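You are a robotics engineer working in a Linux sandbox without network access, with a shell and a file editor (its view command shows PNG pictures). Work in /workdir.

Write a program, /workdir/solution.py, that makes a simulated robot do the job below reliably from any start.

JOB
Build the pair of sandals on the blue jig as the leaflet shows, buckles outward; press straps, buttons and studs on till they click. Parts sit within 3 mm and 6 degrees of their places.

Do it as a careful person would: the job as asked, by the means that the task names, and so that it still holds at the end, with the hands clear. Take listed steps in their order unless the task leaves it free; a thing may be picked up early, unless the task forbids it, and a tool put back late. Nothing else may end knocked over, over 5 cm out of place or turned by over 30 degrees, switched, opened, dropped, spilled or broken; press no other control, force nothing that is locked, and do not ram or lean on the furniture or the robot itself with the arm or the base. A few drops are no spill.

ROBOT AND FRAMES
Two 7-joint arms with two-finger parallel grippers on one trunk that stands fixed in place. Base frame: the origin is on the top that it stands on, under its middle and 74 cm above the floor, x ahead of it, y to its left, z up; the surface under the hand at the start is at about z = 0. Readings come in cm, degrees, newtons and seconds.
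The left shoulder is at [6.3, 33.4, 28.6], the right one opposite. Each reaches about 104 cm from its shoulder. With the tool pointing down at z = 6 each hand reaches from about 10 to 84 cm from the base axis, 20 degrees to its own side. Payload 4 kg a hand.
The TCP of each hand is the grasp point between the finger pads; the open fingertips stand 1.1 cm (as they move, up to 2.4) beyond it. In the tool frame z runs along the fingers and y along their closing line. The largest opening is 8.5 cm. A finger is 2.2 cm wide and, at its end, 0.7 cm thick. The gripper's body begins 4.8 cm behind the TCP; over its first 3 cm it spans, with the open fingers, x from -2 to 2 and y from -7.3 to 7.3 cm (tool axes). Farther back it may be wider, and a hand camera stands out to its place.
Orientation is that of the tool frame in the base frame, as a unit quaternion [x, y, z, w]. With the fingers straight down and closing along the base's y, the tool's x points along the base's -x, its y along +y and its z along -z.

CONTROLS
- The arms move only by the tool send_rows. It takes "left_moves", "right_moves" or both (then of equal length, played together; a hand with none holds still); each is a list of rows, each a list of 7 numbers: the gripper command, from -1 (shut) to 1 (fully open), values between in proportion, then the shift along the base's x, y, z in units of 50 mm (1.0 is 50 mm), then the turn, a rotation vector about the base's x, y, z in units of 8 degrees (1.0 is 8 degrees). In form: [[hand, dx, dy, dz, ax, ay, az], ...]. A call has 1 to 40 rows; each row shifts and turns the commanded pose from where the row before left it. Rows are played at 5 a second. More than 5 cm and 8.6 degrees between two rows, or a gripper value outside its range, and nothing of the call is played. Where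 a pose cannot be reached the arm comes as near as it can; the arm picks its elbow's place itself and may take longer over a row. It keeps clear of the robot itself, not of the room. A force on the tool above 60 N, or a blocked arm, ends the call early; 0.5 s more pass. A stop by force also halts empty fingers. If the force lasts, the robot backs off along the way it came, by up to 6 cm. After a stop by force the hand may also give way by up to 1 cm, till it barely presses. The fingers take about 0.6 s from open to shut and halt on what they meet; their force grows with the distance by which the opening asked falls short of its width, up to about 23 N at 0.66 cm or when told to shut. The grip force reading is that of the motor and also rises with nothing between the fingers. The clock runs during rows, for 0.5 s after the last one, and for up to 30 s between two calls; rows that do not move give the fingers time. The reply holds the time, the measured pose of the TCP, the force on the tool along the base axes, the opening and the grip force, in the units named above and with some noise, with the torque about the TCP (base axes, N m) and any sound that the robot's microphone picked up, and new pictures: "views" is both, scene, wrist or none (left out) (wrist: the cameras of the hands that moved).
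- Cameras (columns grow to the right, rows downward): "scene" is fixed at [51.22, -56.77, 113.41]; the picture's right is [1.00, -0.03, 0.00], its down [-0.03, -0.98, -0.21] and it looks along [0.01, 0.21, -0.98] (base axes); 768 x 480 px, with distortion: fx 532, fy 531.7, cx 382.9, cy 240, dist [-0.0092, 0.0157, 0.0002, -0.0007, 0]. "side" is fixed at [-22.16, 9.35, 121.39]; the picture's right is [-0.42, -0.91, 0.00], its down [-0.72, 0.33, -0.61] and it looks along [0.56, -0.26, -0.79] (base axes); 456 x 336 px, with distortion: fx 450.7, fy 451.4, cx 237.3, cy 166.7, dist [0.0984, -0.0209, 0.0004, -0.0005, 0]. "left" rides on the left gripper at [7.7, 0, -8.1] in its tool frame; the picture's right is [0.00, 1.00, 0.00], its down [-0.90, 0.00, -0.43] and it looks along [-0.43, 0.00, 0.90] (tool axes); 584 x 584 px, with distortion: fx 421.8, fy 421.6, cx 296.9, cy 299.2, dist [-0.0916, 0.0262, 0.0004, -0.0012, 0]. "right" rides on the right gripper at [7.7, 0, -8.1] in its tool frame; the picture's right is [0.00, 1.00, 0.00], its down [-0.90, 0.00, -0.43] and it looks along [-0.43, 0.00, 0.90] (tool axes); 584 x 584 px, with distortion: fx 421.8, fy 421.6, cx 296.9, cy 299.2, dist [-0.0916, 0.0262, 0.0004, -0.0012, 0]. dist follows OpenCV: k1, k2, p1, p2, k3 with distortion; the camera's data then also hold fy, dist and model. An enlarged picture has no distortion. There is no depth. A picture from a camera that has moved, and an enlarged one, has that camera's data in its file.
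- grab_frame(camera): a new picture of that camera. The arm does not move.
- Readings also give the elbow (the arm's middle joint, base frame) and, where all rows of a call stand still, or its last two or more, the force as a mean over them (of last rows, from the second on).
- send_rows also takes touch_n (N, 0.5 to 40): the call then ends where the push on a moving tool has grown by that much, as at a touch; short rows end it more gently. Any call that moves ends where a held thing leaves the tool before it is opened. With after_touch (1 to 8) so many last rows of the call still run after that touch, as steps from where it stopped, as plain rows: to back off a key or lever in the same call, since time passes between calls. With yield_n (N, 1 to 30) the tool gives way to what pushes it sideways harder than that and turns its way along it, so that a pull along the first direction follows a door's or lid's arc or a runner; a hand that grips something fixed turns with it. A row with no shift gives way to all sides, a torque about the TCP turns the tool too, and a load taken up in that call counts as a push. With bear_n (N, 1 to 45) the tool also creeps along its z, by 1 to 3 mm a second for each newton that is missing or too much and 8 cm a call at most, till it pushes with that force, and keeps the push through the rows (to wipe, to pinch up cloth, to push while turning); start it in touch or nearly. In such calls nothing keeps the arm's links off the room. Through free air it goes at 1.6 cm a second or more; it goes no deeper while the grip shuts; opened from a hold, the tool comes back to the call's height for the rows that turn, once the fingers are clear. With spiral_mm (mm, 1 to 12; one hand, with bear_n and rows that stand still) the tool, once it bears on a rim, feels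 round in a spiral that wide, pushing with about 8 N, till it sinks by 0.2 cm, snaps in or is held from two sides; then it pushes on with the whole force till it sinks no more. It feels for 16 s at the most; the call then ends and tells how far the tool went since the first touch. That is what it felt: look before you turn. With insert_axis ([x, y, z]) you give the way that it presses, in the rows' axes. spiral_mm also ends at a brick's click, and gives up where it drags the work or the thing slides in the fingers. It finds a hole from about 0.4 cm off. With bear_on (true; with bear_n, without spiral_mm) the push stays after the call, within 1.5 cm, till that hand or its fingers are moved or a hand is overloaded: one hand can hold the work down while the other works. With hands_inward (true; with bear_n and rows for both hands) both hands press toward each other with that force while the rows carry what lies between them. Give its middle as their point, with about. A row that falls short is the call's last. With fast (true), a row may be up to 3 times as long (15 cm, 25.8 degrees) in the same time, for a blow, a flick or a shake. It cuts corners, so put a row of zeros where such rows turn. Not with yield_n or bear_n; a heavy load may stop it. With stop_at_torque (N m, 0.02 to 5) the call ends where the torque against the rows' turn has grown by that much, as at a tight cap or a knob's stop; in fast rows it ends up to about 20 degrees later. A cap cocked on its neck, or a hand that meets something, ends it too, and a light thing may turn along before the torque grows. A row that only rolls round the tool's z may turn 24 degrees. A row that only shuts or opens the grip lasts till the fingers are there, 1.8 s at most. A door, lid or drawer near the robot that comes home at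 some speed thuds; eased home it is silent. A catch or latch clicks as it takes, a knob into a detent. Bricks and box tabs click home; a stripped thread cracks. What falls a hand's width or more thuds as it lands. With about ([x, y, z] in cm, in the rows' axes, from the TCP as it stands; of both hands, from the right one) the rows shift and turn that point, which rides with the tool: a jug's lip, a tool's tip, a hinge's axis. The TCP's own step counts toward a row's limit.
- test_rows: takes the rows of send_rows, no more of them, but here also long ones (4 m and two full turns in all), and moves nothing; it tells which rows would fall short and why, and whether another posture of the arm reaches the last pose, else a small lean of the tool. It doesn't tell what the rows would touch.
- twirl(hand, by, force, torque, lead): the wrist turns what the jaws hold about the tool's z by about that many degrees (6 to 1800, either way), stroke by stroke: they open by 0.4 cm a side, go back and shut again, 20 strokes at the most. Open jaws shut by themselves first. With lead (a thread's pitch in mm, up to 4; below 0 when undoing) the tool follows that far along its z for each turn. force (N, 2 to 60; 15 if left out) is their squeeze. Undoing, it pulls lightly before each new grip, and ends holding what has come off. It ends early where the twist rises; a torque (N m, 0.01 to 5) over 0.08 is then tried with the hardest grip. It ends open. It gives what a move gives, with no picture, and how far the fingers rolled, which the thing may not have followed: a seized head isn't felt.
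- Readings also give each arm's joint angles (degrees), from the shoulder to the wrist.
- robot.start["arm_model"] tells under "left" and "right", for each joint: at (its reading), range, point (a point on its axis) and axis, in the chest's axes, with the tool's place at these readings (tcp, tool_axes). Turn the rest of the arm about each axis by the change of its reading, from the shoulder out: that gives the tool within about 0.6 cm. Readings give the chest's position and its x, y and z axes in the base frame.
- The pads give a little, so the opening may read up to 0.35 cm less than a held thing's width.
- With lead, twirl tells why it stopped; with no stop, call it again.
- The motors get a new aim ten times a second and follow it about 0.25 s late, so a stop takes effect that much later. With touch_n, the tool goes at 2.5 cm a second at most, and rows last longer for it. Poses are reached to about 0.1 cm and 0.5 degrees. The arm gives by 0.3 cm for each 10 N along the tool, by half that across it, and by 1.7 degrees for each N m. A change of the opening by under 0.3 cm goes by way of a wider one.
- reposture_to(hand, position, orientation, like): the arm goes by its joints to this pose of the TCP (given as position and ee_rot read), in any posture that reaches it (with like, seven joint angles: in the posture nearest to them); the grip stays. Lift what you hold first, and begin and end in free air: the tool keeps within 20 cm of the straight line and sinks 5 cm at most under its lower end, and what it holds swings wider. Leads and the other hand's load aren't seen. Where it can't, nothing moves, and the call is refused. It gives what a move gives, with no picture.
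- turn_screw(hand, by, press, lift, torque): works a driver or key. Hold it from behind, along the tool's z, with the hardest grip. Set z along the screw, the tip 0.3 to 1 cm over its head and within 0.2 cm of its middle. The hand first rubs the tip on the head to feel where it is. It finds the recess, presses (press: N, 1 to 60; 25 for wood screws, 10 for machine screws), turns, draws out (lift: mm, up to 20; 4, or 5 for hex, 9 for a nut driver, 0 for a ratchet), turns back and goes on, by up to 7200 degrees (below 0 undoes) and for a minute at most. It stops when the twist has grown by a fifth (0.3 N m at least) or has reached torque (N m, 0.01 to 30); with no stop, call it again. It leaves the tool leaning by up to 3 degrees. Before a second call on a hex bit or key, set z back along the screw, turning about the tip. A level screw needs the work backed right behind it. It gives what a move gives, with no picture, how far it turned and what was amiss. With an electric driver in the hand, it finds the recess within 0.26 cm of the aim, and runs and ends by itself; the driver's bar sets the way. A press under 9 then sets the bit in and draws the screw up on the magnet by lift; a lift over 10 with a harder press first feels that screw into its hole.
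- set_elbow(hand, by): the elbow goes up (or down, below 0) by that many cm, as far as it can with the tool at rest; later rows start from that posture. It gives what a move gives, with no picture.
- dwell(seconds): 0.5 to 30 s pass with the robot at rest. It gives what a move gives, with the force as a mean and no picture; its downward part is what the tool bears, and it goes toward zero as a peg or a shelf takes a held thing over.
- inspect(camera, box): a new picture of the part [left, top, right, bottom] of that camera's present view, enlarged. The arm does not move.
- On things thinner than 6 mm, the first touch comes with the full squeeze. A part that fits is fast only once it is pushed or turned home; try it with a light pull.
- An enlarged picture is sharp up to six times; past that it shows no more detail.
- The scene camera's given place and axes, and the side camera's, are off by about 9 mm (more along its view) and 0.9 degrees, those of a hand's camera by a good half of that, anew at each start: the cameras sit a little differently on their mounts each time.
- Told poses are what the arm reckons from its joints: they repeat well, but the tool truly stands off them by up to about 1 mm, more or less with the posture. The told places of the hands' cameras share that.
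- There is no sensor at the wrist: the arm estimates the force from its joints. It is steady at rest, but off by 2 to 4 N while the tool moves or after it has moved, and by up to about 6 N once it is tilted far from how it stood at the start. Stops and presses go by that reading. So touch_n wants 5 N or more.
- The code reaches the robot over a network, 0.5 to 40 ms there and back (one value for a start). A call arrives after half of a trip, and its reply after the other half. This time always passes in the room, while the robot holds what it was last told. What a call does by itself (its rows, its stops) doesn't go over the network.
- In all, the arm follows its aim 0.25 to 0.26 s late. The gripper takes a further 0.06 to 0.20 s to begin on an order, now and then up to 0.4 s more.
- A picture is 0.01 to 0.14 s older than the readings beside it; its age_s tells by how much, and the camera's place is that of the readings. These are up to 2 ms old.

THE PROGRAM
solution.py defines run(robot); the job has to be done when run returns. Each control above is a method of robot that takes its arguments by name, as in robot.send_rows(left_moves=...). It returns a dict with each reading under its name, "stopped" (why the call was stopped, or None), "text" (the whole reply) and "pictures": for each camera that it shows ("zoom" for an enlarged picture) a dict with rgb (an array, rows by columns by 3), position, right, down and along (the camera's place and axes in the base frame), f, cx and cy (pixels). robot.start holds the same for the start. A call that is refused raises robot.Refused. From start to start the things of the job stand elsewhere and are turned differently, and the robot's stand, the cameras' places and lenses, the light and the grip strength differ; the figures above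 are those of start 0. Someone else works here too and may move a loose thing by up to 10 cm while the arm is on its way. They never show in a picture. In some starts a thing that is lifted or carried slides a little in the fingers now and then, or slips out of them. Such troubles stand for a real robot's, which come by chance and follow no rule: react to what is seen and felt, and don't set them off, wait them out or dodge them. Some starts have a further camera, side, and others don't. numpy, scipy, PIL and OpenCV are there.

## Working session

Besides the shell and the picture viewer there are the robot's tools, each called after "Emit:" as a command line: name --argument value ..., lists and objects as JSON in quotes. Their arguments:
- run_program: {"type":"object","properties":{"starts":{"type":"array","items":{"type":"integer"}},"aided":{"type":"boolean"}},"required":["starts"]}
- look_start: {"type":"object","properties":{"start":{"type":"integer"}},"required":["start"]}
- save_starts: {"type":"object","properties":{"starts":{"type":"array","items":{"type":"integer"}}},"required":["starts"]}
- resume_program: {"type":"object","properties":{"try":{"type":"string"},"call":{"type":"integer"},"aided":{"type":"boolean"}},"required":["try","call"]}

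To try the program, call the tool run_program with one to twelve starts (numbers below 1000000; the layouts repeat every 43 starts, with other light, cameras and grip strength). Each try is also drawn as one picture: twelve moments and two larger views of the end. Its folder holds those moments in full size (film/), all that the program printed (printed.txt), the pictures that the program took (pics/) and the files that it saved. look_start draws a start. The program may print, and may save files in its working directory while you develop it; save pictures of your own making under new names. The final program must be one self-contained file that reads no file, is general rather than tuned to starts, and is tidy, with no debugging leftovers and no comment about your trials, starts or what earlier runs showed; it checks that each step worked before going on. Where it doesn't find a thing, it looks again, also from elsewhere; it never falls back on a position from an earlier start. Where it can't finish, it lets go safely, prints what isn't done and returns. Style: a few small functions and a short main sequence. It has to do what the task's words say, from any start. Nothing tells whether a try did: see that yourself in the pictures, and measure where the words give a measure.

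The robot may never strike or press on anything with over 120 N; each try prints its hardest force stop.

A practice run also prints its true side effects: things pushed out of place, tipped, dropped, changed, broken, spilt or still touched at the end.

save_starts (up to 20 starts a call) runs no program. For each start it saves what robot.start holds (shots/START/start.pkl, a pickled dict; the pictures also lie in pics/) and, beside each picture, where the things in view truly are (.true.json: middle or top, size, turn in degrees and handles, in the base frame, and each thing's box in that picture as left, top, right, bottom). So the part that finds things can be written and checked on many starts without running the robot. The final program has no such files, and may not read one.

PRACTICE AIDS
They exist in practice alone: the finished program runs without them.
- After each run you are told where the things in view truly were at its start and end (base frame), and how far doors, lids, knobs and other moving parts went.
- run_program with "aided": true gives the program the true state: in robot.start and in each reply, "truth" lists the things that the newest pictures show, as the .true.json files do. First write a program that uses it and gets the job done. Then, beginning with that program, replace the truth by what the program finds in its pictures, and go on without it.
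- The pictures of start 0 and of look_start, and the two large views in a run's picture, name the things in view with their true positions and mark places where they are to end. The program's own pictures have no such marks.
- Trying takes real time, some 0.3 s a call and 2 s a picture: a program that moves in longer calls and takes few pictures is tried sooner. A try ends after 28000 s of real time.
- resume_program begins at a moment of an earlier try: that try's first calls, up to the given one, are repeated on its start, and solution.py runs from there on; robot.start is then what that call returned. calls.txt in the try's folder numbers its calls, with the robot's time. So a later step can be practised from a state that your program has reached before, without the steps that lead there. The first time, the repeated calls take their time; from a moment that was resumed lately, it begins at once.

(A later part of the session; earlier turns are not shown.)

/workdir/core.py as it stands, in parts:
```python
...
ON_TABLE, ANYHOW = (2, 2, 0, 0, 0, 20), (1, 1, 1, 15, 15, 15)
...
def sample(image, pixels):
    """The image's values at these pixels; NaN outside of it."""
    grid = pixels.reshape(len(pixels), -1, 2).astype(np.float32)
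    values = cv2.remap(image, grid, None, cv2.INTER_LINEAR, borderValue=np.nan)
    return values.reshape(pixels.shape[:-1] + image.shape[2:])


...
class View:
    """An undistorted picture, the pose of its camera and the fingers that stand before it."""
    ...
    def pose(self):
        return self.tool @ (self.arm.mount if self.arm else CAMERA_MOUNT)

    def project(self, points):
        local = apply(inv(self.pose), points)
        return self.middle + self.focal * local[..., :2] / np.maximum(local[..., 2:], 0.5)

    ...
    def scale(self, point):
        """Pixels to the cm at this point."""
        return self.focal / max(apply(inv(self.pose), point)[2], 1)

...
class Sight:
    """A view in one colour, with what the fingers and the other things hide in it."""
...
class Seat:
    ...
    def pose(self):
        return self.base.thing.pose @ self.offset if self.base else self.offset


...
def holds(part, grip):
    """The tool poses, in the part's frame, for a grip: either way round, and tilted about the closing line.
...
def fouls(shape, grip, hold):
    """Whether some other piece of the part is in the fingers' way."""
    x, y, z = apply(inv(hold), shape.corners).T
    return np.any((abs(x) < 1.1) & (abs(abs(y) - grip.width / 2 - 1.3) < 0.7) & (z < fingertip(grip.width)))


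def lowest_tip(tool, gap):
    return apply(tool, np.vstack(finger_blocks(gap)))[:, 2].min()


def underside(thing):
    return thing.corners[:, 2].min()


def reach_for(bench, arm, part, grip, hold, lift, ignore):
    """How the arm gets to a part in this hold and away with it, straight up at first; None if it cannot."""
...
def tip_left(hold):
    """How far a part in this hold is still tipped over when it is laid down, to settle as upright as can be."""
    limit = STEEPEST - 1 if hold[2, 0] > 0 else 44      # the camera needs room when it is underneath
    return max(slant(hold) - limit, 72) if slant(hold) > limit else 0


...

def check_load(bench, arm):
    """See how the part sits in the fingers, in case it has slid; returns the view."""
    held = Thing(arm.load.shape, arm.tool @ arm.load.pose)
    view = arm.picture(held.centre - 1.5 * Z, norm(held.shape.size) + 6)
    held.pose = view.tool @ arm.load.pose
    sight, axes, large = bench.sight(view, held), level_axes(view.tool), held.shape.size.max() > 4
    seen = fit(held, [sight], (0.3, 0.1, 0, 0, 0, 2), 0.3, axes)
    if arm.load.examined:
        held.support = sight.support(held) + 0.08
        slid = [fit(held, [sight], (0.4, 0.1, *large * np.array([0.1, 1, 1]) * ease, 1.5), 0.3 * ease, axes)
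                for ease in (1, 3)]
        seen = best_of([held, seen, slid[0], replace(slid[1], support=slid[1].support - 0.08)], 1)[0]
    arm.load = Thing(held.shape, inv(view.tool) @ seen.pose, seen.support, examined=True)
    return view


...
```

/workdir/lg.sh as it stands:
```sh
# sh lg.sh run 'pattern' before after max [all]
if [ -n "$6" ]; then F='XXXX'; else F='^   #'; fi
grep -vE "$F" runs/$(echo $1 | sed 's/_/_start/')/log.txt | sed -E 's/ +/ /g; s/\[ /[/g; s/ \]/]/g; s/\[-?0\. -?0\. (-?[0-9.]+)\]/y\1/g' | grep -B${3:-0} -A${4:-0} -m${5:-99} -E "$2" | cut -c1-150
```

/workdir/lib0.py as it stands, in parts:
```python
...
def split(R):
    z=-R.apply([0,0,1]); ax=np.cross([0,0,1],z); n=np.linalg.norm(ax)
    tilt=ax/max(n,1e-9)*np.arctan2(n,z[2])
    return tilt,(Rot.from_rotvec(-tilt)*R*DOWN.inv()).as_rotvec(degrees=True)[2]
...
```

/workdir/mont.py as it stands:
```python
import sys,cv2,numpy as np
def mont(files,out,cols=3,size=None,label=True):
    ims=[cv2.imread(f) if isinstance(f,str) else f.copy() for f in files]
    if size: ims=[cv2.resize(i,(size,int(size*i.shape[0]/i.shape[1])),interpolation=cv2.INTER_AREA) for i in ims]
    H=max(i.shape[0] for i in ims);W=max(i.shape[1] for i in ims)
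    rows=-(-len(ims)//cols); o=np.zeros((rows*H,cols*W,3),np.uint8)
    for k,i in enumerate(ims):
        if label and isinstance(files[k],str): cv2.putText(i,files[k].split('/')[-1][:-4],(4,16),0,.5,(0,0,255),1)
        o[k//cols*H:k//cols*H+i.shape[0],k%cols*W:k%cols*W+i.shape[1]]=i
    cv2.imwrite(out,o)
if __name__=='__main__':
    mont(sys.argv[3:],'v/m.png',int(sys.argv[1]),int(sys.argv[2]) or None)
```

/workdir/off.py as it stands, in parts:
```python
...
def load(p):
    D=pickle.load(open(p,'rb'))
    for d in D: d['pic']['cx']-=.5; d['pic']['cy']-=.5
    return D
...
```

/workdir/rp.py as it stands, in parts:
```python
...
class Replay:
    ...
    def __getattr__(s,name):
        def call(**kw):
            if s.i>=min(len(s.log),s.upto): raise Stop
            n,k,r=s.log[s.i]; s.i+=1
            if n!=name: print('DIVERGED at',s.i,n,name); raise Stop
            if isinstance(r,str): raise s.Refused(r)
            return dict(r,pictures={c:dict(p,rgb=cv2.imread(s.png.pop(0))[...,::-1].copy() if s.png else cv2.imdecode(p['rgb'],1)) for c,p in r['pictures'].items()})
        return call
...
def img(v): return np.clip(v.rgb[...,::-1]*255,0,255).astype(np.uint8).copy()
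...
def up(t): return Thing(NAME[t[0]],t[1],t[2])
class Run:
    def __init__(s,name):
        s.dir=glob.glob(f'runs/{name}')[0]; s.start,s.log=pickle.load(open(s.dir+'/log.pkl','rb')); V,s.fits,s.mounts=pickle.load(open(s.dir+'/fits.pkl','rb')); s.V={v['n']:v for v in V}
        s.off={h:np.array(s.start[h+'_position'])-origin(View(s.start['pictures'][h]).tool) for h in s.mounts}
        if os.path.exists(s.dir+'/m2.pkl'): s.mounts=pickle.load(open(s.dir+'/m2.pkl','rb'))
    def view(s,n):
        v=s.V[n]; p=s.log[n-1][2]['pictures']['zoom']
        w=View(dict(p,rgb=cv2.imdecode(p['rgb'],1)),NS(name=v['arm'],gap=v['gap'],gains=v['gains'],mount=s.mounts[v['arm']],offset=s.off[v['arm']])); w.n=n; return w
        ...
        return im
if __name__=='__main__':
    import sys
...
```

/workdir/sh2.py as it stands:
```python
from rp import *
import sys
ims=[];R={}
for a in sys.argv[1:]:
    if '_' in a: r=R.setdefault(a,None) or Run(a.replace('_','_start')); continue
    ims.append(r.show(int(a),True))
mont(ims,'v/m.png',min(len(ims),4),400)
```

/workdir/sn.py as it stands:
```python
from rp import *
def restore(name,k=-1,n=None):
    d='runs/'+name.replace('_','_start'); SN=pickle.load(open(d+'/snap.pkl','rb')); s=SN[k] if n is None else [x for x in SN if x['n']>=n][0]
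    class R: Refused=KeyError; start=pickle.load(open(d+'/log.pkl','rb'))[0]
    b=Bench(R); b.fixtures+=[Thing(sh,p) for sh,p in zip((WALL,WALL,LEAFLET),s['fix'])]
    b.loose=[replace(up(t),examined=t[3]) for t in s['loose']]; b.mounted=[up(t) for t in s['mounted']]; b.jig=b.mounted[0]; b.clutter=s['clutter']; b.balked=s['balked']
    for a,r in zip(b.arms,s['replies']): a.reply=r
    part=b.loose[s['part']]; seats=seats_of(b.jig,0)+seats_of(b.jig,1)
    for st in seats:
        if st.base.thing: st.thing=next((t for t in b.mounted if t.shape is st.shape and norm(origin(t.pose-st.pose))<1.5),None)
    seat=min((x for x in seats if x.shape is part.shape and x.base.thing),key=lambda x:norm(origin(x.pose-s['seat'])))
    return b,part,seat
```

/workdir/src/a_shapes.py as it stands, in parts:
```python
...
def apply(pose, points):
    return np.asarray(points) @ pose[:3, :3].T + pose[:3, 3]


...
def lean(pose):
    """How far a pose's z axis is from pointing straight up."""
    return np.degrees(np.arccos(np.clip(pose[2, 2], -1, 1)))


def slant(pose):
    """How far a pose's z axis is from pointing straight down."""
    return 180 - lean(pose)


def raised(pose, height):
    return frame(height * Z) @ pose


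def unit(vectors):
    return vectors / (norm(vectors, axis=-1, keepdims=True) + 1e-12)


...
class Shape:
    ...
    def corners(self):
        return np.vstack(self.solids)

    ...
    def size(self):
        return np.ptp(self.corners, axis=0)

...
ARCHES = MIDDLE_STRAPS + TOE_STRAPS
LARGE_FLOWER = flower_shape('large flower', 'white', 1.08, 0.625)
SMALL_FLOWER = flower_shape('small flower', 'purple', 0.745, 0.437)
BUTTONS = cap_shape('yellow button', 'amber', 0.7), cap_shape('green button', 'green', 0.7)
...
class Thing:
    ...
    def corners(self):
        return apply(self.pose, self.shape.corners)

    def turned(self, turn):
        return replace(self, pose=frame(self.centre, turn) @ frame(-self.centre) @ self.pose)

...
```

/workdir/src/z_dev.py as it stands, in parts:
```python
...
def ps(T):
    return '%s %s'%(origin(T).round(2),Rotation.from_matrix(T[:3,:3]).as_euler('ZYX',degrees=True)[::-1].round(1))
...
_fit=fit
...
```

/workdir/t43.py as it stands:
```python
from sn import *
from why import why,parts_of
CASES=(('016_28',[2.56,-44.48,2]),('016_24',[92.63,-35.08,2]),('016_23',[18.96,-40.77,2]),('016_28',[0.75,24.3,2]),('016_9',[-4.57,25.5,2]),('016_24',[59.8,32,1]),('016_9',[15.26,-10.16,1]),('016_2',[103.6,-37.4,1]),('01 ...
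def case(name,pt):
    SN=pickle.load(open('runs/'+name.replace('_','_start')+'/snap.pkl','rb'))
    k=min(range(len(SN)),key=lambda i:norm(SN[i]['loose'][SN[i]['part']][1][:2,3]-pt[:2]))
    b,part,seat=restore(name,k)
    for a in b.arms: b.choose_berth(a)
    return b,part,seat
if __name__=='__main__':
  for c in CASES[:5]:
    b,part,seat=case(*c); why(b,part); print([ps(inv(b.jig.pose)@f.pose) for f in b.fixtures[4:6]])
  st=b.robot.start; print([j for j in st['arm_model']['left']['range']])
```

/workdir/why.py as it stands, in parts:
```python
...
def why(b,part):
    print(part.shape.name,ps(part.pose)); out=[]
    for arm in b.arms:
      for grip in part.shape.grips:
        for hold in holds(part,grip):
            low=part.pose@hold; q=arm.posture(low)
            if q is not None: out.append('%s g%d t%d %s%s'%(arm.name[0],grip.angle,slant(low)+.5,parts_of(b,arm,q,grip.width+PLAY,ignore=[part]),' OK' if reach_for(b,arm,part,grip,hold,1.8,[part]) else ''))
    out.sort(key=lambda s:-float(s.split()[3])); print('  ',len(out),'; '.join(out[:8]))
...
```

```bash
cd /workdir && cat > t44.py <<'E'
from t43 import *
from collections import Counter
for c in CASES[2:3]+CASES[4:]:
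    b,part,seat=case(*c); C=Counter(); floor=max(underside(part),0); print(c[0],part.shape.name,ps(part.pose),'under %.2f'%underside(part))
    for g in part.shape.grips:
        if g.width==.48: continue
        for hold in holds(part,g):
            lack=max(floor+.1-lowest_tip(part.pose@hold,g.width),0); hold=inv(part.pose)@raised(part.pose@hold,lack)
            ok=[a.name[0] for a in b.arms if reach_for(b,a,part,g,hold,1.8,[part])]
            C[g.width,'steep' if slant(part.pose@hold)>60 else 'lack' if lack>.8 else 'foul' if fouls(part.shape,g,hold) else 'ok%d'%(tip_left(hold)//10*10) if ok else 'noreach']+=1
    print('   ',dict(C))
    if not any('ok' in k[1] for k in C): why(b,part)
E
python3 t44.py
```

```text
016_23 right heel strap [ 18.96 -40.77   3.45] [  99.6  -55.4 -103. ] under -0.10
    {(5.44, 'noreach'): 14, (5.44, 'steep'): 16, (0.5, 'foul'): 86, (0.5, 'steep'): 92, (0.5, 'lack'): 26, (0.5, 'noreach'): 6}
right heel strap [ 18.96 -40.77   3.45] [  99.6  -55.4 -103. ]
   221 r g-50 t30 2.7 jig OK; r g-70 t33 2.4 jig OK; r g-70 t33 2.4 jig OK; r g-70 t42 2.3 jig OK; r g-90 t34 2.3 jig OK; r g-90 t34 2.3 jig OK; r g-70 t24 2.2 jig OK; r g-70 t24 2.2 jig OK
016_9 left heel strap [-4.57 25.48  2.5 ] [ 75.9 -50.2  15.7] under -0.03
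    {(5.44, 'noreach'): 18, (5.44, 'steep'): 12, (0.5, 'steep'): 66, (0.5, 'foul'): 114, (0.5, 'lack'): 8, (0.5, 'noreach'): 22}
left heel strap [-4.57 25.48  2.5 ] [ 75.9 -50.2  15.7]
   179 r g90 t38 1.8 table OK; r g90 t38 1.7 idle OK; r g90 t39 1.5 table OK; r g90 t38 1.3 idle OK; l g90 t43 1.1 table OK; l g90 t43 1.1 table OK; r g90 t43 1.1 table OK; l g110 t35 1.0 l-camera pole OK
016_24 left middle strap [59.78 32.05  0.8 ] [ 90.    9.7 -44.9] under -0.12
    {(5.54, 'noreach'): 30, (1.8, 'steep'): 30}
left middle strap [59.78 32.05  0.8 ] [ 90.    9.7 -44.9]
   959 l g0 t31 2.5 h-wall; l g-6 t34 2.5 h-wall; l g-12 t36 2.5 table; l g-150 t36 2.5 h-wall; l g-162 t31 2.5 h-wall; l g-168 t30 2.5 h-wall; l g-174 t30 2.5 h-wall; l g-174 t49 2.5 h-wall OK
016_9 heel cushion [ 15.26 -10.16   0.18] [ 79.1   5.6 179.8] under -0.85
    {(2.21, 'noreach'): 66, (2.21, 'lack'): 134, (2.21, 'steep'): 160}
heel cushion [ 15.26 -10.16   0.18] [ 79.1   5.6 179.8]
   424 l g15 t9 -0.9 left footbed; l g15 t9 -0.9 left footbed; l g15 t9 -0.9 left footbed; l g15 t9 -0.9 left footbed; r g15 t9 -0.9 left footbed; r g15 t9 -0.9 left footbed; r g15 t9 -0.9 left footbed; r g15 t9 -0.9 left footbed
016_2 right toe strap [103.6  -37.38   0.8 ] [ 91.2  -7.5 -38.3] under -0.20
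    {(7.12, 'noreach'): 30, (1.8, 'steep'): 30}
right toe strap [103.6  -37.38   0.8 ] [ 91.2  -7.5 -38.3]
   98 r g30 t42 -0.1 h-wall OK; r g36 t47 -0.2 table OK; r g30 t42 -0.3 h-leaflet OK; r g30 t47 -0.6 h-wall; r g30 t47 -0.6 h-wall; r g36 t51 -0.7 table; r g36 t51 -0.7 table; r g36 t47 -1.1 h-leaflet
016_14 left footbed [32.89 28.91  1.14] [  3.  -26.3 -94.2] under -0.03
    {(4.15, 'noreach'): 28, (4.15, 'steep'): 2, (5.9, 'noreach'): 26, (5.9, 'steep'): 4}
left footbed [32.89 28.91  1.14] [  3.  -26.3 -94.2]
   40 l g0 t51 -0.4 left heel strap; l g0 t51 -0.4 left heel strap; l g0 t44 -0.6 left heel strap; l g0 t44 -0.6 left heel strap; l g0 t31 -0.8 left heel strap; l g0 t37 -0.8 left heel strap; l g0 t31 -0.8 left heel strap; l g0 t37 -0.8 left heel strap
016_20 right heel strap [ 40.48 -19.5    0.75] [ -89.9    6.1 -133.5] under -0.01
    {(5.44, 'noreach'): 30, (0.5, 'foul'): 92, (0.5, 'steep'): 118}
right heel strap [ 40.48 -19.5    0.75] [ -89.9    6.1 -133.5]
   290 l g-130 t57 0.2 right toe strap OK; l g-130 t57 0.2 right toe strap OK; l g-130 t58 0.0 green stud OK; l g-130 t65 0.0 table; l g-130 t58 0.0 green stud OK; l g-130 t65 0.0 table; l g-150 t65 -0.0 right toe strap; r g-150 t65 -0.0 right toe strap
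```

```bash
cd /workdir && sh lg.sh 016_6 'DROP yellow button' 0 16 1 | cut -c1-130; echo; sh lg.sh 016_9 'DROP yellow stud' 0 5 1; echo;  sh lg.sh 016_16 'DROP green button' 0 5 1;  sh lg.sh 016_16 'DROP green stud' 0 5 1; grep -n "pop" runs/016_start16/log.txt | cut -c1-200
```

```text
! DROP yellow button
Setback: the yellow button slipped out of the fingers.
 see #533 #535 yellow button (1.00) -> yellow button [52.61 -3.21 0.29] y36.9 1.00 cpu 5.9
PLAN yellow button [52.61 -3.21 0.29] y36.9 1.0 right tilt 0 cost 17 9 home cpu 0.3
 fit #539 pick_up yellow button [0.03 -0.09 0.] y-3.6 1.00
 load #542 [-0.04 -0.05 -0.] y0. 0.92
 load #546 y0. y-0. 1.00
 load #548 y0. y-0. 0.92
 fit #548 aim_at left toe strap [-0. 0.09 0.] y0. 0.97
 INS yellow button MISS #548 [0.04 -0.01] 0.95/2
 load #553 y0. y-0. 0.95
 fit #553 aim_at left toe strap [0.02 0.06 0.] y0.1 0.98
 INS yellow button MISS #553 [0.01 0.01] 0.93/4
 load #558 y0. y-0. 0.97
 fit #558 aim_at left toe strap [0.01 0.06 0.] y0.1 0.97
 INS yellow button MISS #558 [0.01 -0.03] 0.93/2
 load #563 y0. y0. 1.03

! DROP yellow stud
Setback: the yellow stud slipped out of the fingers.
 see #902 #905 yellow stud (1.00) -> yellow stud [36.1 -6.21 0.29] y31.2 1.00 cpu 6.3
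PLAN yellow stud [36.1 -6.21 0.29] y31.2 1.0 left tilt 0 cost 10 10 home cpu 0.4
 fit #909 pick_up yellow stud [0.03 -0.02 0.] y-1.9 1.00
 load #912 [-0.01 -0. 0.] y-0.1 0.98

! DROP green button
Setback: the green button slipped out of the fingers.
 see #673 #676 green button (0.97) -> green button [20.57 -25.82 0.] y-6.1 1.00 cpu 0.1
PLAN green button [20.57 -25.82 0.] y-6.1 1.0 left tilt 0 cost 22 15 home cpu 1.0
 fit #680 pick_up green button [0.07 0.24 0.] y-0.9 1.00
 load #683 [0.03 0.01 0.] y0.1 0.94
! DROP green stud
Setback: the green stud slipped out of the fingers.
 see #1326 #1328 green stud (0.94) -> green stud [35.1 -40.81 0.] y-10.1 1.00 cpu 0.1
PLAN green stud [35.1 -40.81 0.] y-10.1 1.0 right tilt 10 cost 78 61 home cpu 1.1
 fit #1332 pick_up green stud [-0.27 -0.01 0.] y-7.8 1.00
 load #1335 [-0.02 -0.08 0.] y0. 0.93
886:   #800 t1429 send l p[38.36 -9.18  9.66] F[-0.  2. 21.] gap 1.40  heard: pop
888:  INS green button MISS #782 [-0.14  0.24] 0.04/2 -0.11/2 -0.13/4 -0.13/4 -0.15/5 -0.13/9 -0.13/10 -0.14/12 -0.15/12 -0.15/12 -0.15/14 -0.15/15 -0.16/16 -0.16/18 -0.16/19 -0.17/20 -0.24/21<pop> -0
1172:   #1030 t1737 send l p[37.78 -8.86  9.59] F[ 2. -1.  4.] gap 1.40  heard: pop
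1174:   #1032 t1739 send l p[37.83 -8.82  9.58] F[ 2. -1.  8.] gap 1.40  heard: pop
1180:   #1038 t1744 send l p[37.77 -8.86  9.62] F[2. 1. 2.] gap 1.40  heard: pop
1181:  INS green button MISS #1019 [0.01 0.05] 0.37/3 0.32/4 0.28/5 0.26/5 0.26/7 0.24/9 0.24/8 0.08/6 0.07/7 -0.30/4<pop> -0.22/5<snap> -0.31/8<pop> -0.29/6<snap> -0.29/8 -0.30/9 -0.30/11 -0.31/12 -0
```

```bash
cd /workdir && python3 sh2.py 016_6 533 539 016_9 902 909 016_16 673 680 1326 1332; sh lg.sh 016_16 'INS green button' 0 0 11 | grep -v '^--' | cut -c1-150; for s in 14 27 20 24 26 28 2; do sh lg.sh 016_$s 'DROP (green|yellow)' 0 12 2 | grep -E 'PLAN|INS' | cut -c1-110; done
```

```text
 INS green button MISS #689 [0.07 0.03] 0.62/2
 INS green button MISS #694 [-0.03 0.03] 0.63/4
 INS green button MISS #699 [0.01 0.02] 0.62/2
 INS green button MISS #704 [-0.02 -0.03] 0.67/2
 INS green button MISS #709 [-0.01 -0.01] 0.62/1
 INS green button MISS #714 [0.02 0.03] 0.64/2
 INS green button MISS #719 [0.01 -0.02] 0.63/2
 INS green button MISS #724 [0.08 0.] 0.66/3
 INS green button MISS #752 [0.02 -0.03] 0.55/0
 INS green button MISS #757 [0.02 -0.05] 0.58/3
 INS green button MISS #762 [-0.03 -0.06] 0.56/2
PLAN yellow button [3.07 16.62 -0.] y0.8 1.0 right tilt 20 cost 104 111 home cpu 1.5
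 INS yellow button OK #765 [-0.01 -0.01] 0.01/1<snap>
PLAN green button [55.35 -38.21 -0.] y-0.9 1.0 right tilt 0 cost 19 9 home cpu 0.2
PLAN yellow stud [50.1 -10.29 1.04] [89.3 -4.4 143.7] 1.0 left tilt 46 cost 250 399 RELAY [49.33 35.41 -0.] y-
PLAN yellow stud [49.43 35.13 -0.] y-2.2 1.0 left tilt 0 cost 5 10 home cpu 0.1
PLAN yellow button [33.06 -7.63 0.] y-6.3 0.94 right tilt 0 cost 19 14 home cpu 0.5
 INS yellow button OK #658 [-0.03 0.01] 0.01/4<snap>
PLAN green button [45.22 -58.39 -0.] y2.4 1.0 right tilt 0 cost 18 8 home cpu 0.5
PLAN green button [45.95 -58.69 -0.] y-0.5 1.0 right tilt 0 cost 11 8 home cpu 0.4
 INS green button OK #696 [-0.02 -0.04] 0.00/2<snap>
PLAN yellow stud [39.82 -5.11 0.] y1.2 1.0 right tilt 0 cost 7 10 home cpu 0.2
PLAN yellow button [47.99 24.5 -0.] y-0.8 1.0 left tilt 0 cost 7 17 home cpu 0.5
 INS yellow button OK #945 [-0.02 -0.06] 0.03/-1<snap>
PLAN yellow button [41.27 5.3 -0.] y16.8 1.0 right tilt 0 cost 34 4 home cpu 2.0
 INS yellow button OK #723 [0.07 -0.04] -0.03/2 -0.06/4 -0.15/4<snap> -0.13/2
PLAN green stud [47.89 -47.53 -0.] y12.2 0.99 right tilt 0 cost 26 6 home cpu 0.5
PLAN yellow stud [48.31 31.85 0.92] [87.8 6.9 -82.2] 1.0 right tilt 31 cost 173 503 RELAY [17.44 25.51 0.] y-1
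PLAN yellow stud [17.62 25.39 0.] y-6.4 1.0 right tilt 0 cost 19 6 home cpu 0.7
PLAN green stud [48.73 -17.22 0.] y-0.6 1.0 right tilt 0 cost 6 11 home cpu 0.4
 INS green stud OK #612 [0.06 -0.02] 0.03/2<snap>
PLAN green stud [61.51 -19.02 0.67] [44.3 14.5 117.9] 0.96 left tilt 25 cost 225 224 RELAY [46.48 -6.52 0.] y1
PLAN green stud [45.93 -6.73 -0.] y-1.3 1.0 right tilt 0 cost 37 7 home cpu 1.7
```

View /workdir/v/m.png

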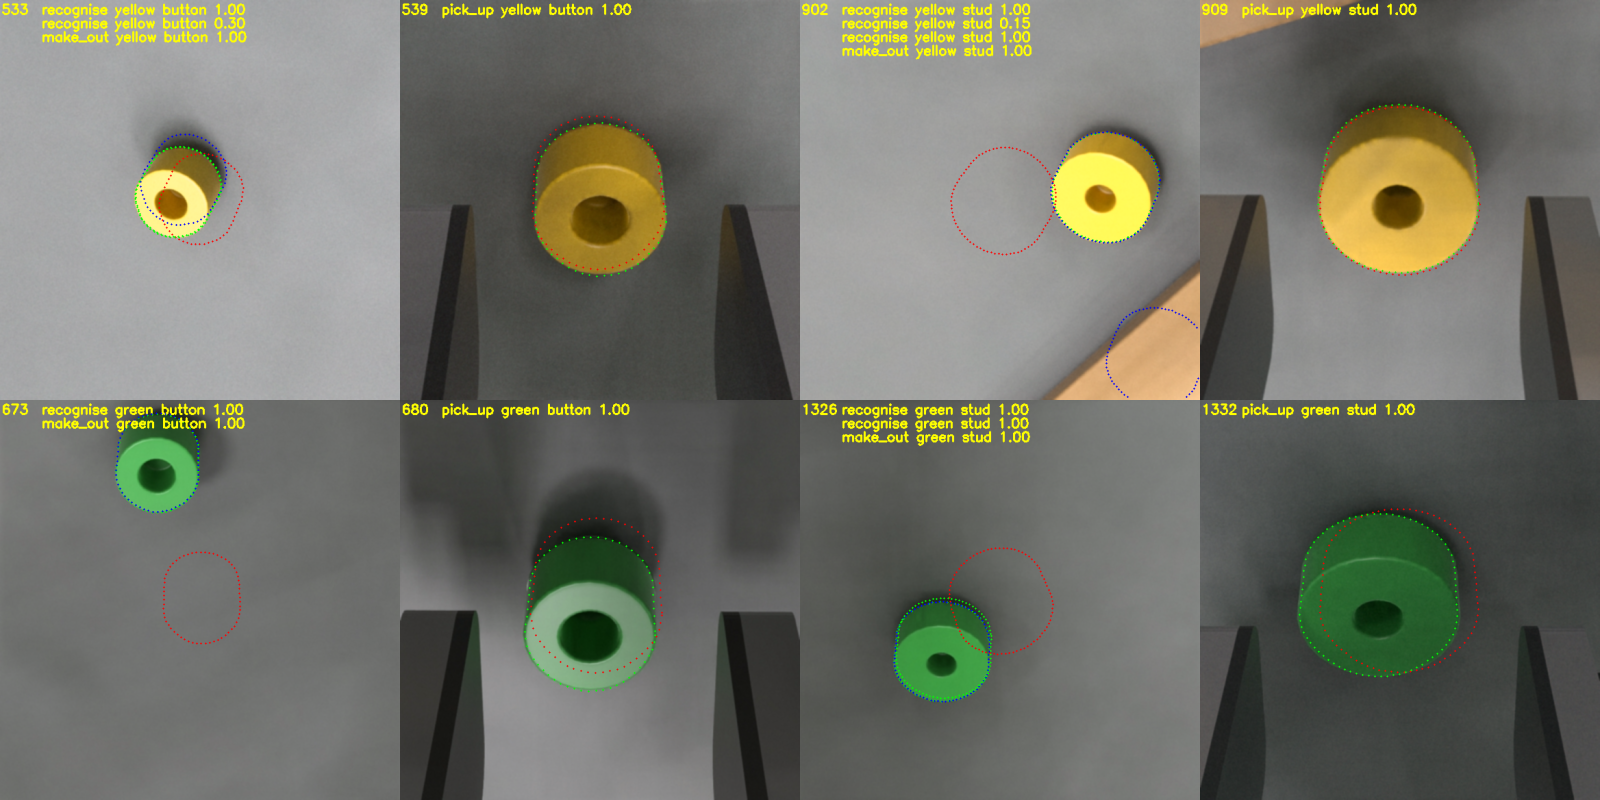

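```bash
cd /workdir && cat > t45.py <<'E'
from rp import *
D=[]
for d in sorted(glob.glob('runs/01[56]_*')):
    r=Run(d[5:])
    for f in r.fits:
        if f['who']=='make_out' and len(f['sights'])==2:
            t=up(f['b'])
            if t.shape.period<=60 and t.support>.8 and abs(lean(t.pose)-90)>50:
                vs=[]
                for n,o in f['sights']:
                    v=r.view(n); u=v.project(t.centre); h=int(v.scale(t.centre)*(t.shape.size[0]/2+.8)); o0=np.round(u-h).astype(int)
                    v.rgb=cv2.warpAffine(v.rgb,np.c_[np.eye(2),-o0],(2*h,2*h)).astype(np.float16); v.middle=v.middle-o0; vs.append(v.__dict__)
                D.append((d[5:],f['n'],f['b'],vs))
pickle.dump(D,open('round.pkl','wb')); print(len(D))
E
python3 t45.py; cat > t46.py <<'E'
from rp import *
D=pickle.load(open('round.pkl','rb'))
def mk(d):
    v=View.__new__(View); v.__dict__=dict(d); v.rgb=v.rgb.astype(np.float32); v.channels={}; return v
def stat(t,v):
    over=t.turned(180*t.pose[:3,0]) if lean(t.pose)<90 else t
    over=S._fit(over,[Sight(v,t.shape.colour)],ON_TABLE,.4)
    edge=t.shape.corners[t.shape.corners[:,2]==0]; r=norm(edge,axis=1); edge=edge[r>.9*r.max()]
    b=sample(v.rgb,v.project(apply(over.pose,[edge-k*unit(edge) for k in (.08,.28)]))).mean(2)
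    return np.nanstd(b)/np.nanmean(b), np.nanmedian(b[0])/np.nanmedian(b[1])
if __name__=='__main__':
  ims=[]
  for grp in ('button','stud'),('small',),('large',),('cushion',):
    R=[]
    for name,n,b,vs in D:
        if any(g in b[0] for g in grp):
            V=[mk(d) for d in vs]; s=np.array([stat(up(b),v) for v in V]); R.append((s[:,0].max(),s[:,1].mean(),name,n,V[s[:,0].argmax()]))
    R.sort(key=lambda x:x[0]); print(grp,' '.join('%.0f'%(100*x[0]) for x in R))
    pick=R[:12] if len(grp)==1 else R[14:38:2]
    for x in pick:
        im=cv2.resize(img(x[4]),(130,130)); cv2.putText(im,'%s %d'%(x[2][9:],x[3]),(2,12),0,.45,(0,255,255)); cv2.putText(im,'%.3f %.2f'%x[:2],(2,126),0,.45,(0,255,255)); ims.append(im)
  mont(ims,'v/m.png',12,130)
E
python3 t46.py
```

```text
220
('button', 'stud') 1 1 1 1 1 1 1 1 1 1 1 1 1 1 1 1 1 1 2 2 2 3 3 5 7 7 7 7 7 8 8 8 9 9 9 9 9 9 9 9 9 9 10 10 10 10 10 10 10 10 10 10 10 11 11 11 11 11 11 12 12 12 12 13 13 13 13 13 13 13 13 13 13 13 14 14 14 14 14 14 15 15 16 16 17 17 17 17 17 18 18 18 19 22 375
('small',) 2 6 6 6 7 7 7 8 8 8 9 9 9 9 9 10 10 10 10 10 10 11 11 11 11 11 12 12 12 12 12 12 13 13 13 13 14 14 16 16 17 18 18 18
('large',) 0 1 1 1 2 2 2 3 3 3 4 4 4 4 5 5 5 5 6 6 6 6 7 7 8 10 11 11 12 12 15 17 37
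('cushion',) 4 4 5 5 5 6 6 6 6 6 6 6 7 7 7 7 7 8 8 8 8 8 9 9 9 9 10 10 10 10 10 10 10 11 11 11 11 11 11 11 11 11 11 11 11 11 12 63/workdir/t46.py:10: RuntimeWarning: invalid value encountered in scalar divide
  return np.nanstd(b)/np.nanmean(b), np.nanmedian(b[0])/np.nanmedian(b[1])
```

View /workdir/v/m.png

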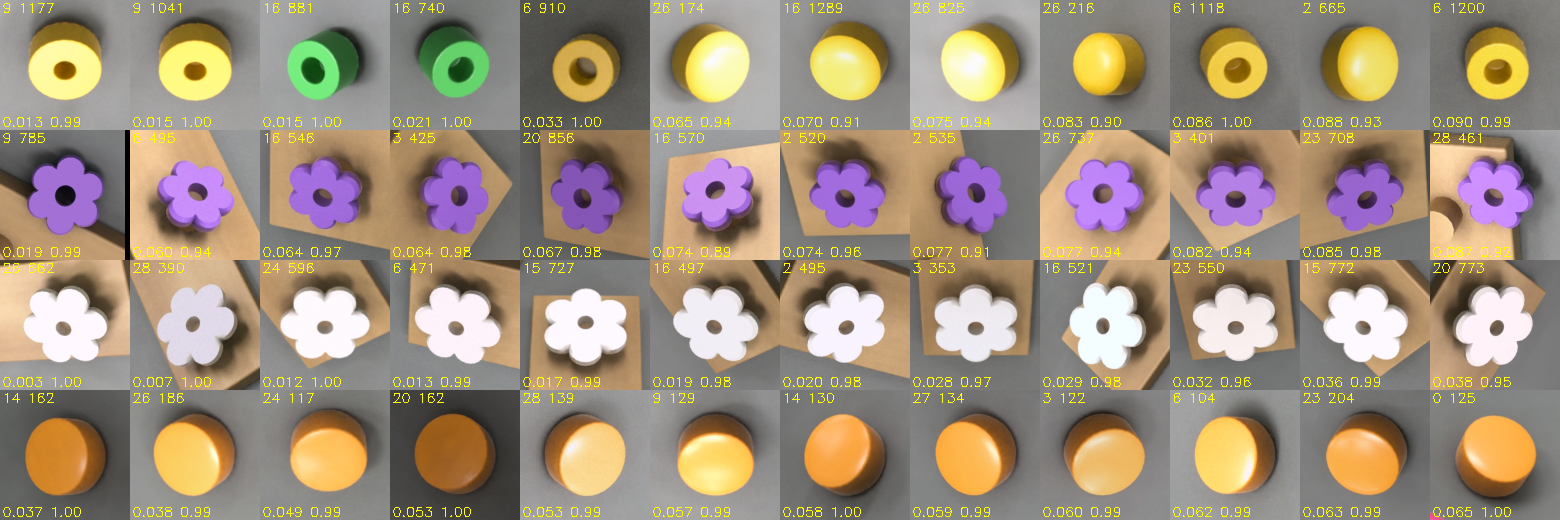

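```bash
cd /workdir && cat > t47.py <<'E'
from rp import *
ims=[]
for d in sorted(glob.glob('runs/01[256]_*')):
    F=pickle.load(open(d+'/fits.pkl','rb'))[1]
    F=[f for f in F if f['who'] in('make_out','pick_up','check_load') and ('flower' in f['b'][0] or 'cush' in f['b'][0]) and f['b'][2]>.75]
    r=Run(d[5:])
    for f in F:
        t=up(f['b']); p=r.log[f['n']-1][2]['pictures']['zoom']; c=unit(np.array(p['position'])-t.centre)@t.pose[:3,2]
        if abs(c)<.3:
            v=r.view(f['n']); h=int(v.scale(t.centre)*(t.shape.size[0]/2+.3)); im=cv2.resize(cv2.getRectSubPix(img(v),(2*h,2*h),tuple(v.project(t.centre).tolist())),(300,300))
            cv2.putText(im,'%s %d %.2f'%(d[14:],f['n'],c),(2,15),0,.55,(0,255,255)); ims.append((t.shape.name,-h,im))
ims.sort(key=lambda x:x[:2]); out=[]
for n in 'small flower','large flower','heel cushion': out+=[x[2] for x in ims if x[0]==n][:5 if n[0]=='s' else 3]
print(len(ims)); mont(out[:10],'v/m.png',5,300)
E
python3 t47.py
```

```text
23
```

View /workdir/v/m.png

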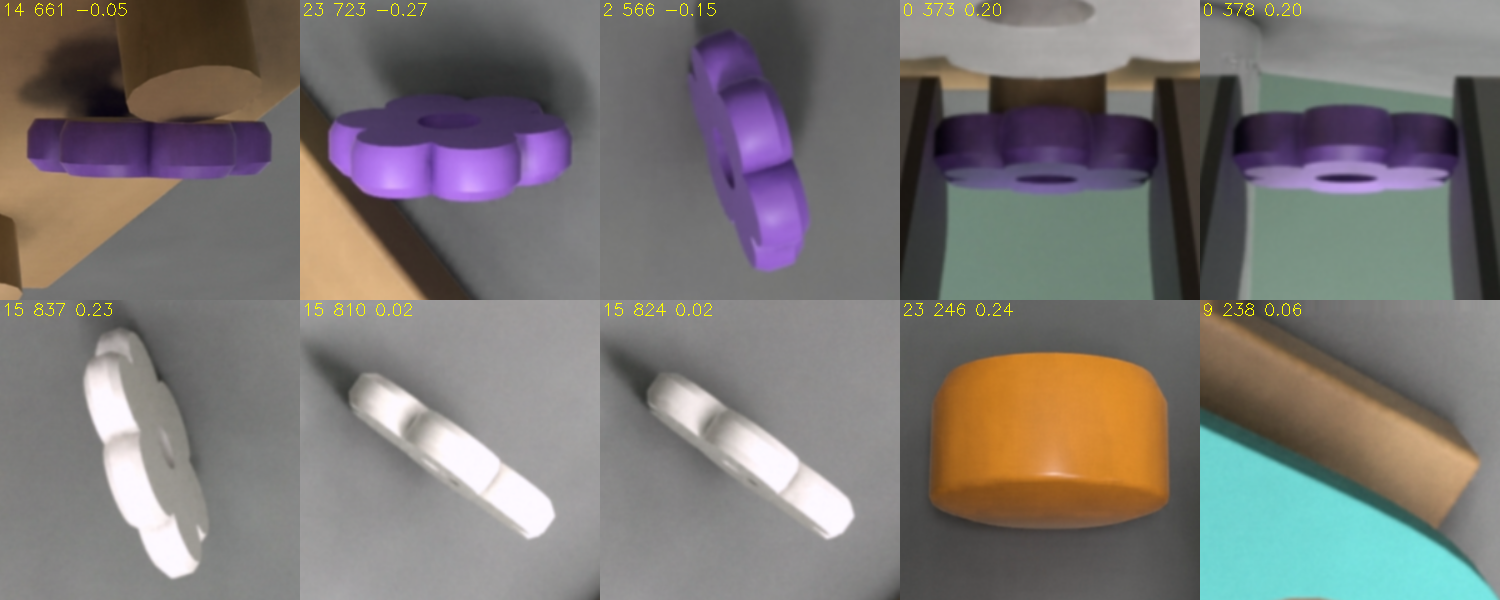

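```bash
cd /workdir && python3 - <<'E'
import pickle
for nm,ns,key in (('016_start6',(520,533),'yellow button'),('016_start9',(785,),'small'),('016_start14',(661,),'small'),('016_start23',(246,723),'cushion small')):
    s,L=pickle.load(open(f'runs/{nm}/log.pkl','rb'))
    for n in ns:
        while L[n-1][0]!='inspect': n+=1
        t=L[n-1][2].get('truth'); 
        if isinstance(t,dict): t=t.get('things',t)
        print(nm,n,[x for x in t if any(k in x['name'] for k in key.split()[-2:] if k!='yellow')] if t else t)
E
```

```text
016_start6 522 [{'name': 'flower button', 'centre': [52.2, -2.9, 0.6], 'size': [1.4, 1.4, 1.2], 'yaw': -80.0, 'tilt': 0, 'foot_top_z': [0.0, 1.2]}]
016_start6 533 [{'name': 'flower button', 'centre': [52.7, -3.3, 0.6], 'size': [1.4, 1.4, 1.2], 'yaw': -179.0, 'tilt': 180, 'foot_top_z': [0.0, 1.2]}]
016_start9 785 [{'name': 'small flower', 'centre': [27.7, -31.3, 6.9], 'size': [2.3, 2.3, 0.5], 'yaw': -90.0, 'tilt': 0, 'foot_top_z': [6.7, 7.2]}, {'name': 'small flower', 'centre': [31.8, -71.6, 0.7], 'size': [2.3, 2.3, 0.5], 'yaw': -159.0, 'tilt': 153, 'foot_top_z': [-0.1, 1.6]}]
016_start14 661 [{'name': 'small flower', 'centre': [39.5, 39.9, 1.5], 'size': [2.3, 2.3, 0.5], 'yaw': -112.0, 'tilt': 26, 'foot_top_z': [0.7, 2.3]}, {'name': 'small flower', 'centre': [37.7, -8.6, 6.9], 'size': [2.3, 2.3, 0.5], 'yaw': -29.0, 'tilt': 0, 'foot_top_z': [6.7, 7.2]}]
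016_start23 246 [{'name': 'heel cushion', 'centre': [46.2, -48.0, 1.1], 'size': [2.2, 2.2, 1.3], 'yaw': 0.0, 'tilt': 91, 'foot_top_z': [-0.4, 2.6]}, {'name': 'small flower', 'centre': [44.3, 0.9, 2.0], 'size': [2.3, 2.3, 0.5], 'yaw': -82.0, 'tilt': 0, 'foot_top_z': [1.7, 2.2]}, {'name': 'heel cushion', 'centre': [22.7, -38.6, 2.7], 'size': [2.2, 2.2, 1.3], 'yaw': -114.0, 'tilt': 0, 'foot_top_z': [2.1, 3.4]}, {'name': 'small flower', 'centre': [44.1, -67.8, 2.0], 'size': [2.3, 2.3, 0.5], 'yaw': -80.0, 'tilt': 0, 'foot_top_z': [1.7, 2.2]}]
016_start23 723 [{'name': 'heel cushion', 'centre': [22.8, -26.4, 2.7], 'size': [2.2, 2.2, 1.3], 'yaw': 37.0, 'tilt': 0, 'foot_top_z': [2.1, 3.4]}, {'name': 'small flower', 'centre': [32.9, -26.4, 6.9], 'size': [2.3, 2.3, 0.5], 'yaw': 151.0, 'tilt': 0, 'foot_top_z': [6.7, 7.2]}, {'name': 'heel cushion', 'centre': [22.8, -38.7, 2.7], 'size': [2.2, 2.2, 1.3], 'yaw': -114.0, 'tilt': 0, 'foot_top_z': [2.1, 3.4]}, {'name': 'small flower', 'centre': [40.5, -68.5, 1.2], 'size': [2.3, 2.3, 0.5], 'yaw': 146.0, 'tilt': 90, 'foot_top_z': [-0.2, 2.6]}]
```

```bash
cd /workdir && cat > t48.py <<'E'
from rp import *
import sys
for d in sorted(glob.glob('runs/%s_*'%sys.argv[1])):
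    r=Run(d[5:]); out=[]; last={}
    for f in r.fits:
        if f['who']=='make_out' and len(f['sights'])==2:
            t=up(f['b']); T=r.log[f['n']-1][2].get('truth') or []
            T=[x for x in T if norm(np.array(x.get('centre',[0,0,99]))-t.centre)<2.5 and 'tilt' in x and x['name'].split()[-1]==t.shape.name.split()[-1]]
            if T and t.support>t.shape.credible and abs(T[0]['tilt']-lean(t.pose))>12: out.append('%s#%d %d/%d'%(''.join(w[:3] for w in t.shape.name.split()),f['n'],T[0]['tilt'],lean(t.pose)))
    fl={(x['name'],x['tilt']) for n,k,q in r.log[-150:] if isinstance(q,dict) for x in q.get('truth') or [] if x.get('tilt',0)>5}
    print(d[14:],out[:6],fl)
E
python3 t48.py 016
```

```text
14 ['smaflo#657 26/156', 'smaflo#671 26/155', 'smaflo#690 180/0'] {('small flower', 180), ('strap stud', 13), ('strap stud', 92), ('strap stud', 90)}
15 ['heecus#159 180/0', 'larflo#856 180/0'] {('heel cushion', 173), ('large flower', 108), ('large flower', 90), ('large flower', 180)}
16 ['smaflo#615 180/0'] {('small flower', 180)}
2 ['rigmidstr#232 81/135', 'smaflo#547 24/157'] {('large flower', 90), ('left heel strap', 81), ('right toe strap', 90)}
20 [] {('flower button', 9)}
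23 ['larflo#569 160/20', 'larflo#584 161/18', 'larflo#607 180/0'] {('small flower', 90), ('large flower', 180), ('small flower', 8), ('small flower', 49)}
24 [] {('flower button', 17), ('left middle strap', 90), ('large flower', 15)}
26 ['smaflo#758 180/0'] {('small flower', 180), ('strap stud', 90)}
27 [] {('flower button', 15)}
28 [] {('left heel strap', 90), ('small flower', 22)}
6 ['yelbut#535 180/0', 'yelbut#599 180/0', 'yelbut#662 179/0', 'yelbut#725 179/0', 'yelbut#765 180/0', 'yelbut#828 173/0'] {('flower button', 178), ('flower button', 175), ('flower button', 174), ('right toe strap', 59), ('flower button', 173), ('flower button', 176)}
9 ['smaflo#785 153/28', 'smaflo#797 180/0', 'smaflo#809 180/0', 'smaflo#820 180/0', 'yelstu#905 180/0', 'yelstu#973 180/0'] {('small flower', 180), ('heel cushion', 91), ('strap stud', 179), ('strap stud', 175), ('left heel strap', 81), ('strap stud', 180)}
```

```bash
cd /workdir && cat > t49.py <<'E'
from rp import *
ims=[]
for nm,n0 in (('15',856),('23',607),('23',550),('15',159),('23',204),('26',758),('26',737)):
    r=Run('016_start'+nm); F=[f for f in r.fits if f['n']>=n0 and f['who'] in('make_out','pick_up','check_load')]
    for f in [F[0],F[1],F[3]]:
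        t=up(f['b']); v=r.view(f['n']); h=int(v.scale(t.centre)*(t.shape.size[0]/2+.3)); im=cv2.resize(cv2.getRectSubPix(img(v),(2*h,2*h),tuple(v.project(t.centre).tolist())),(250,250))
        cv2.putText(im,'%s %d'%(nm,f['n']),(2,15),0,.55,(0,255,255)); ims.append(im)
ims=ims[:9]+[0*ims[0]]*3+ims[9:]
mont(ims,'v/m.png',6,250)
E
python3 t49.py
```

```text
(no output)
```

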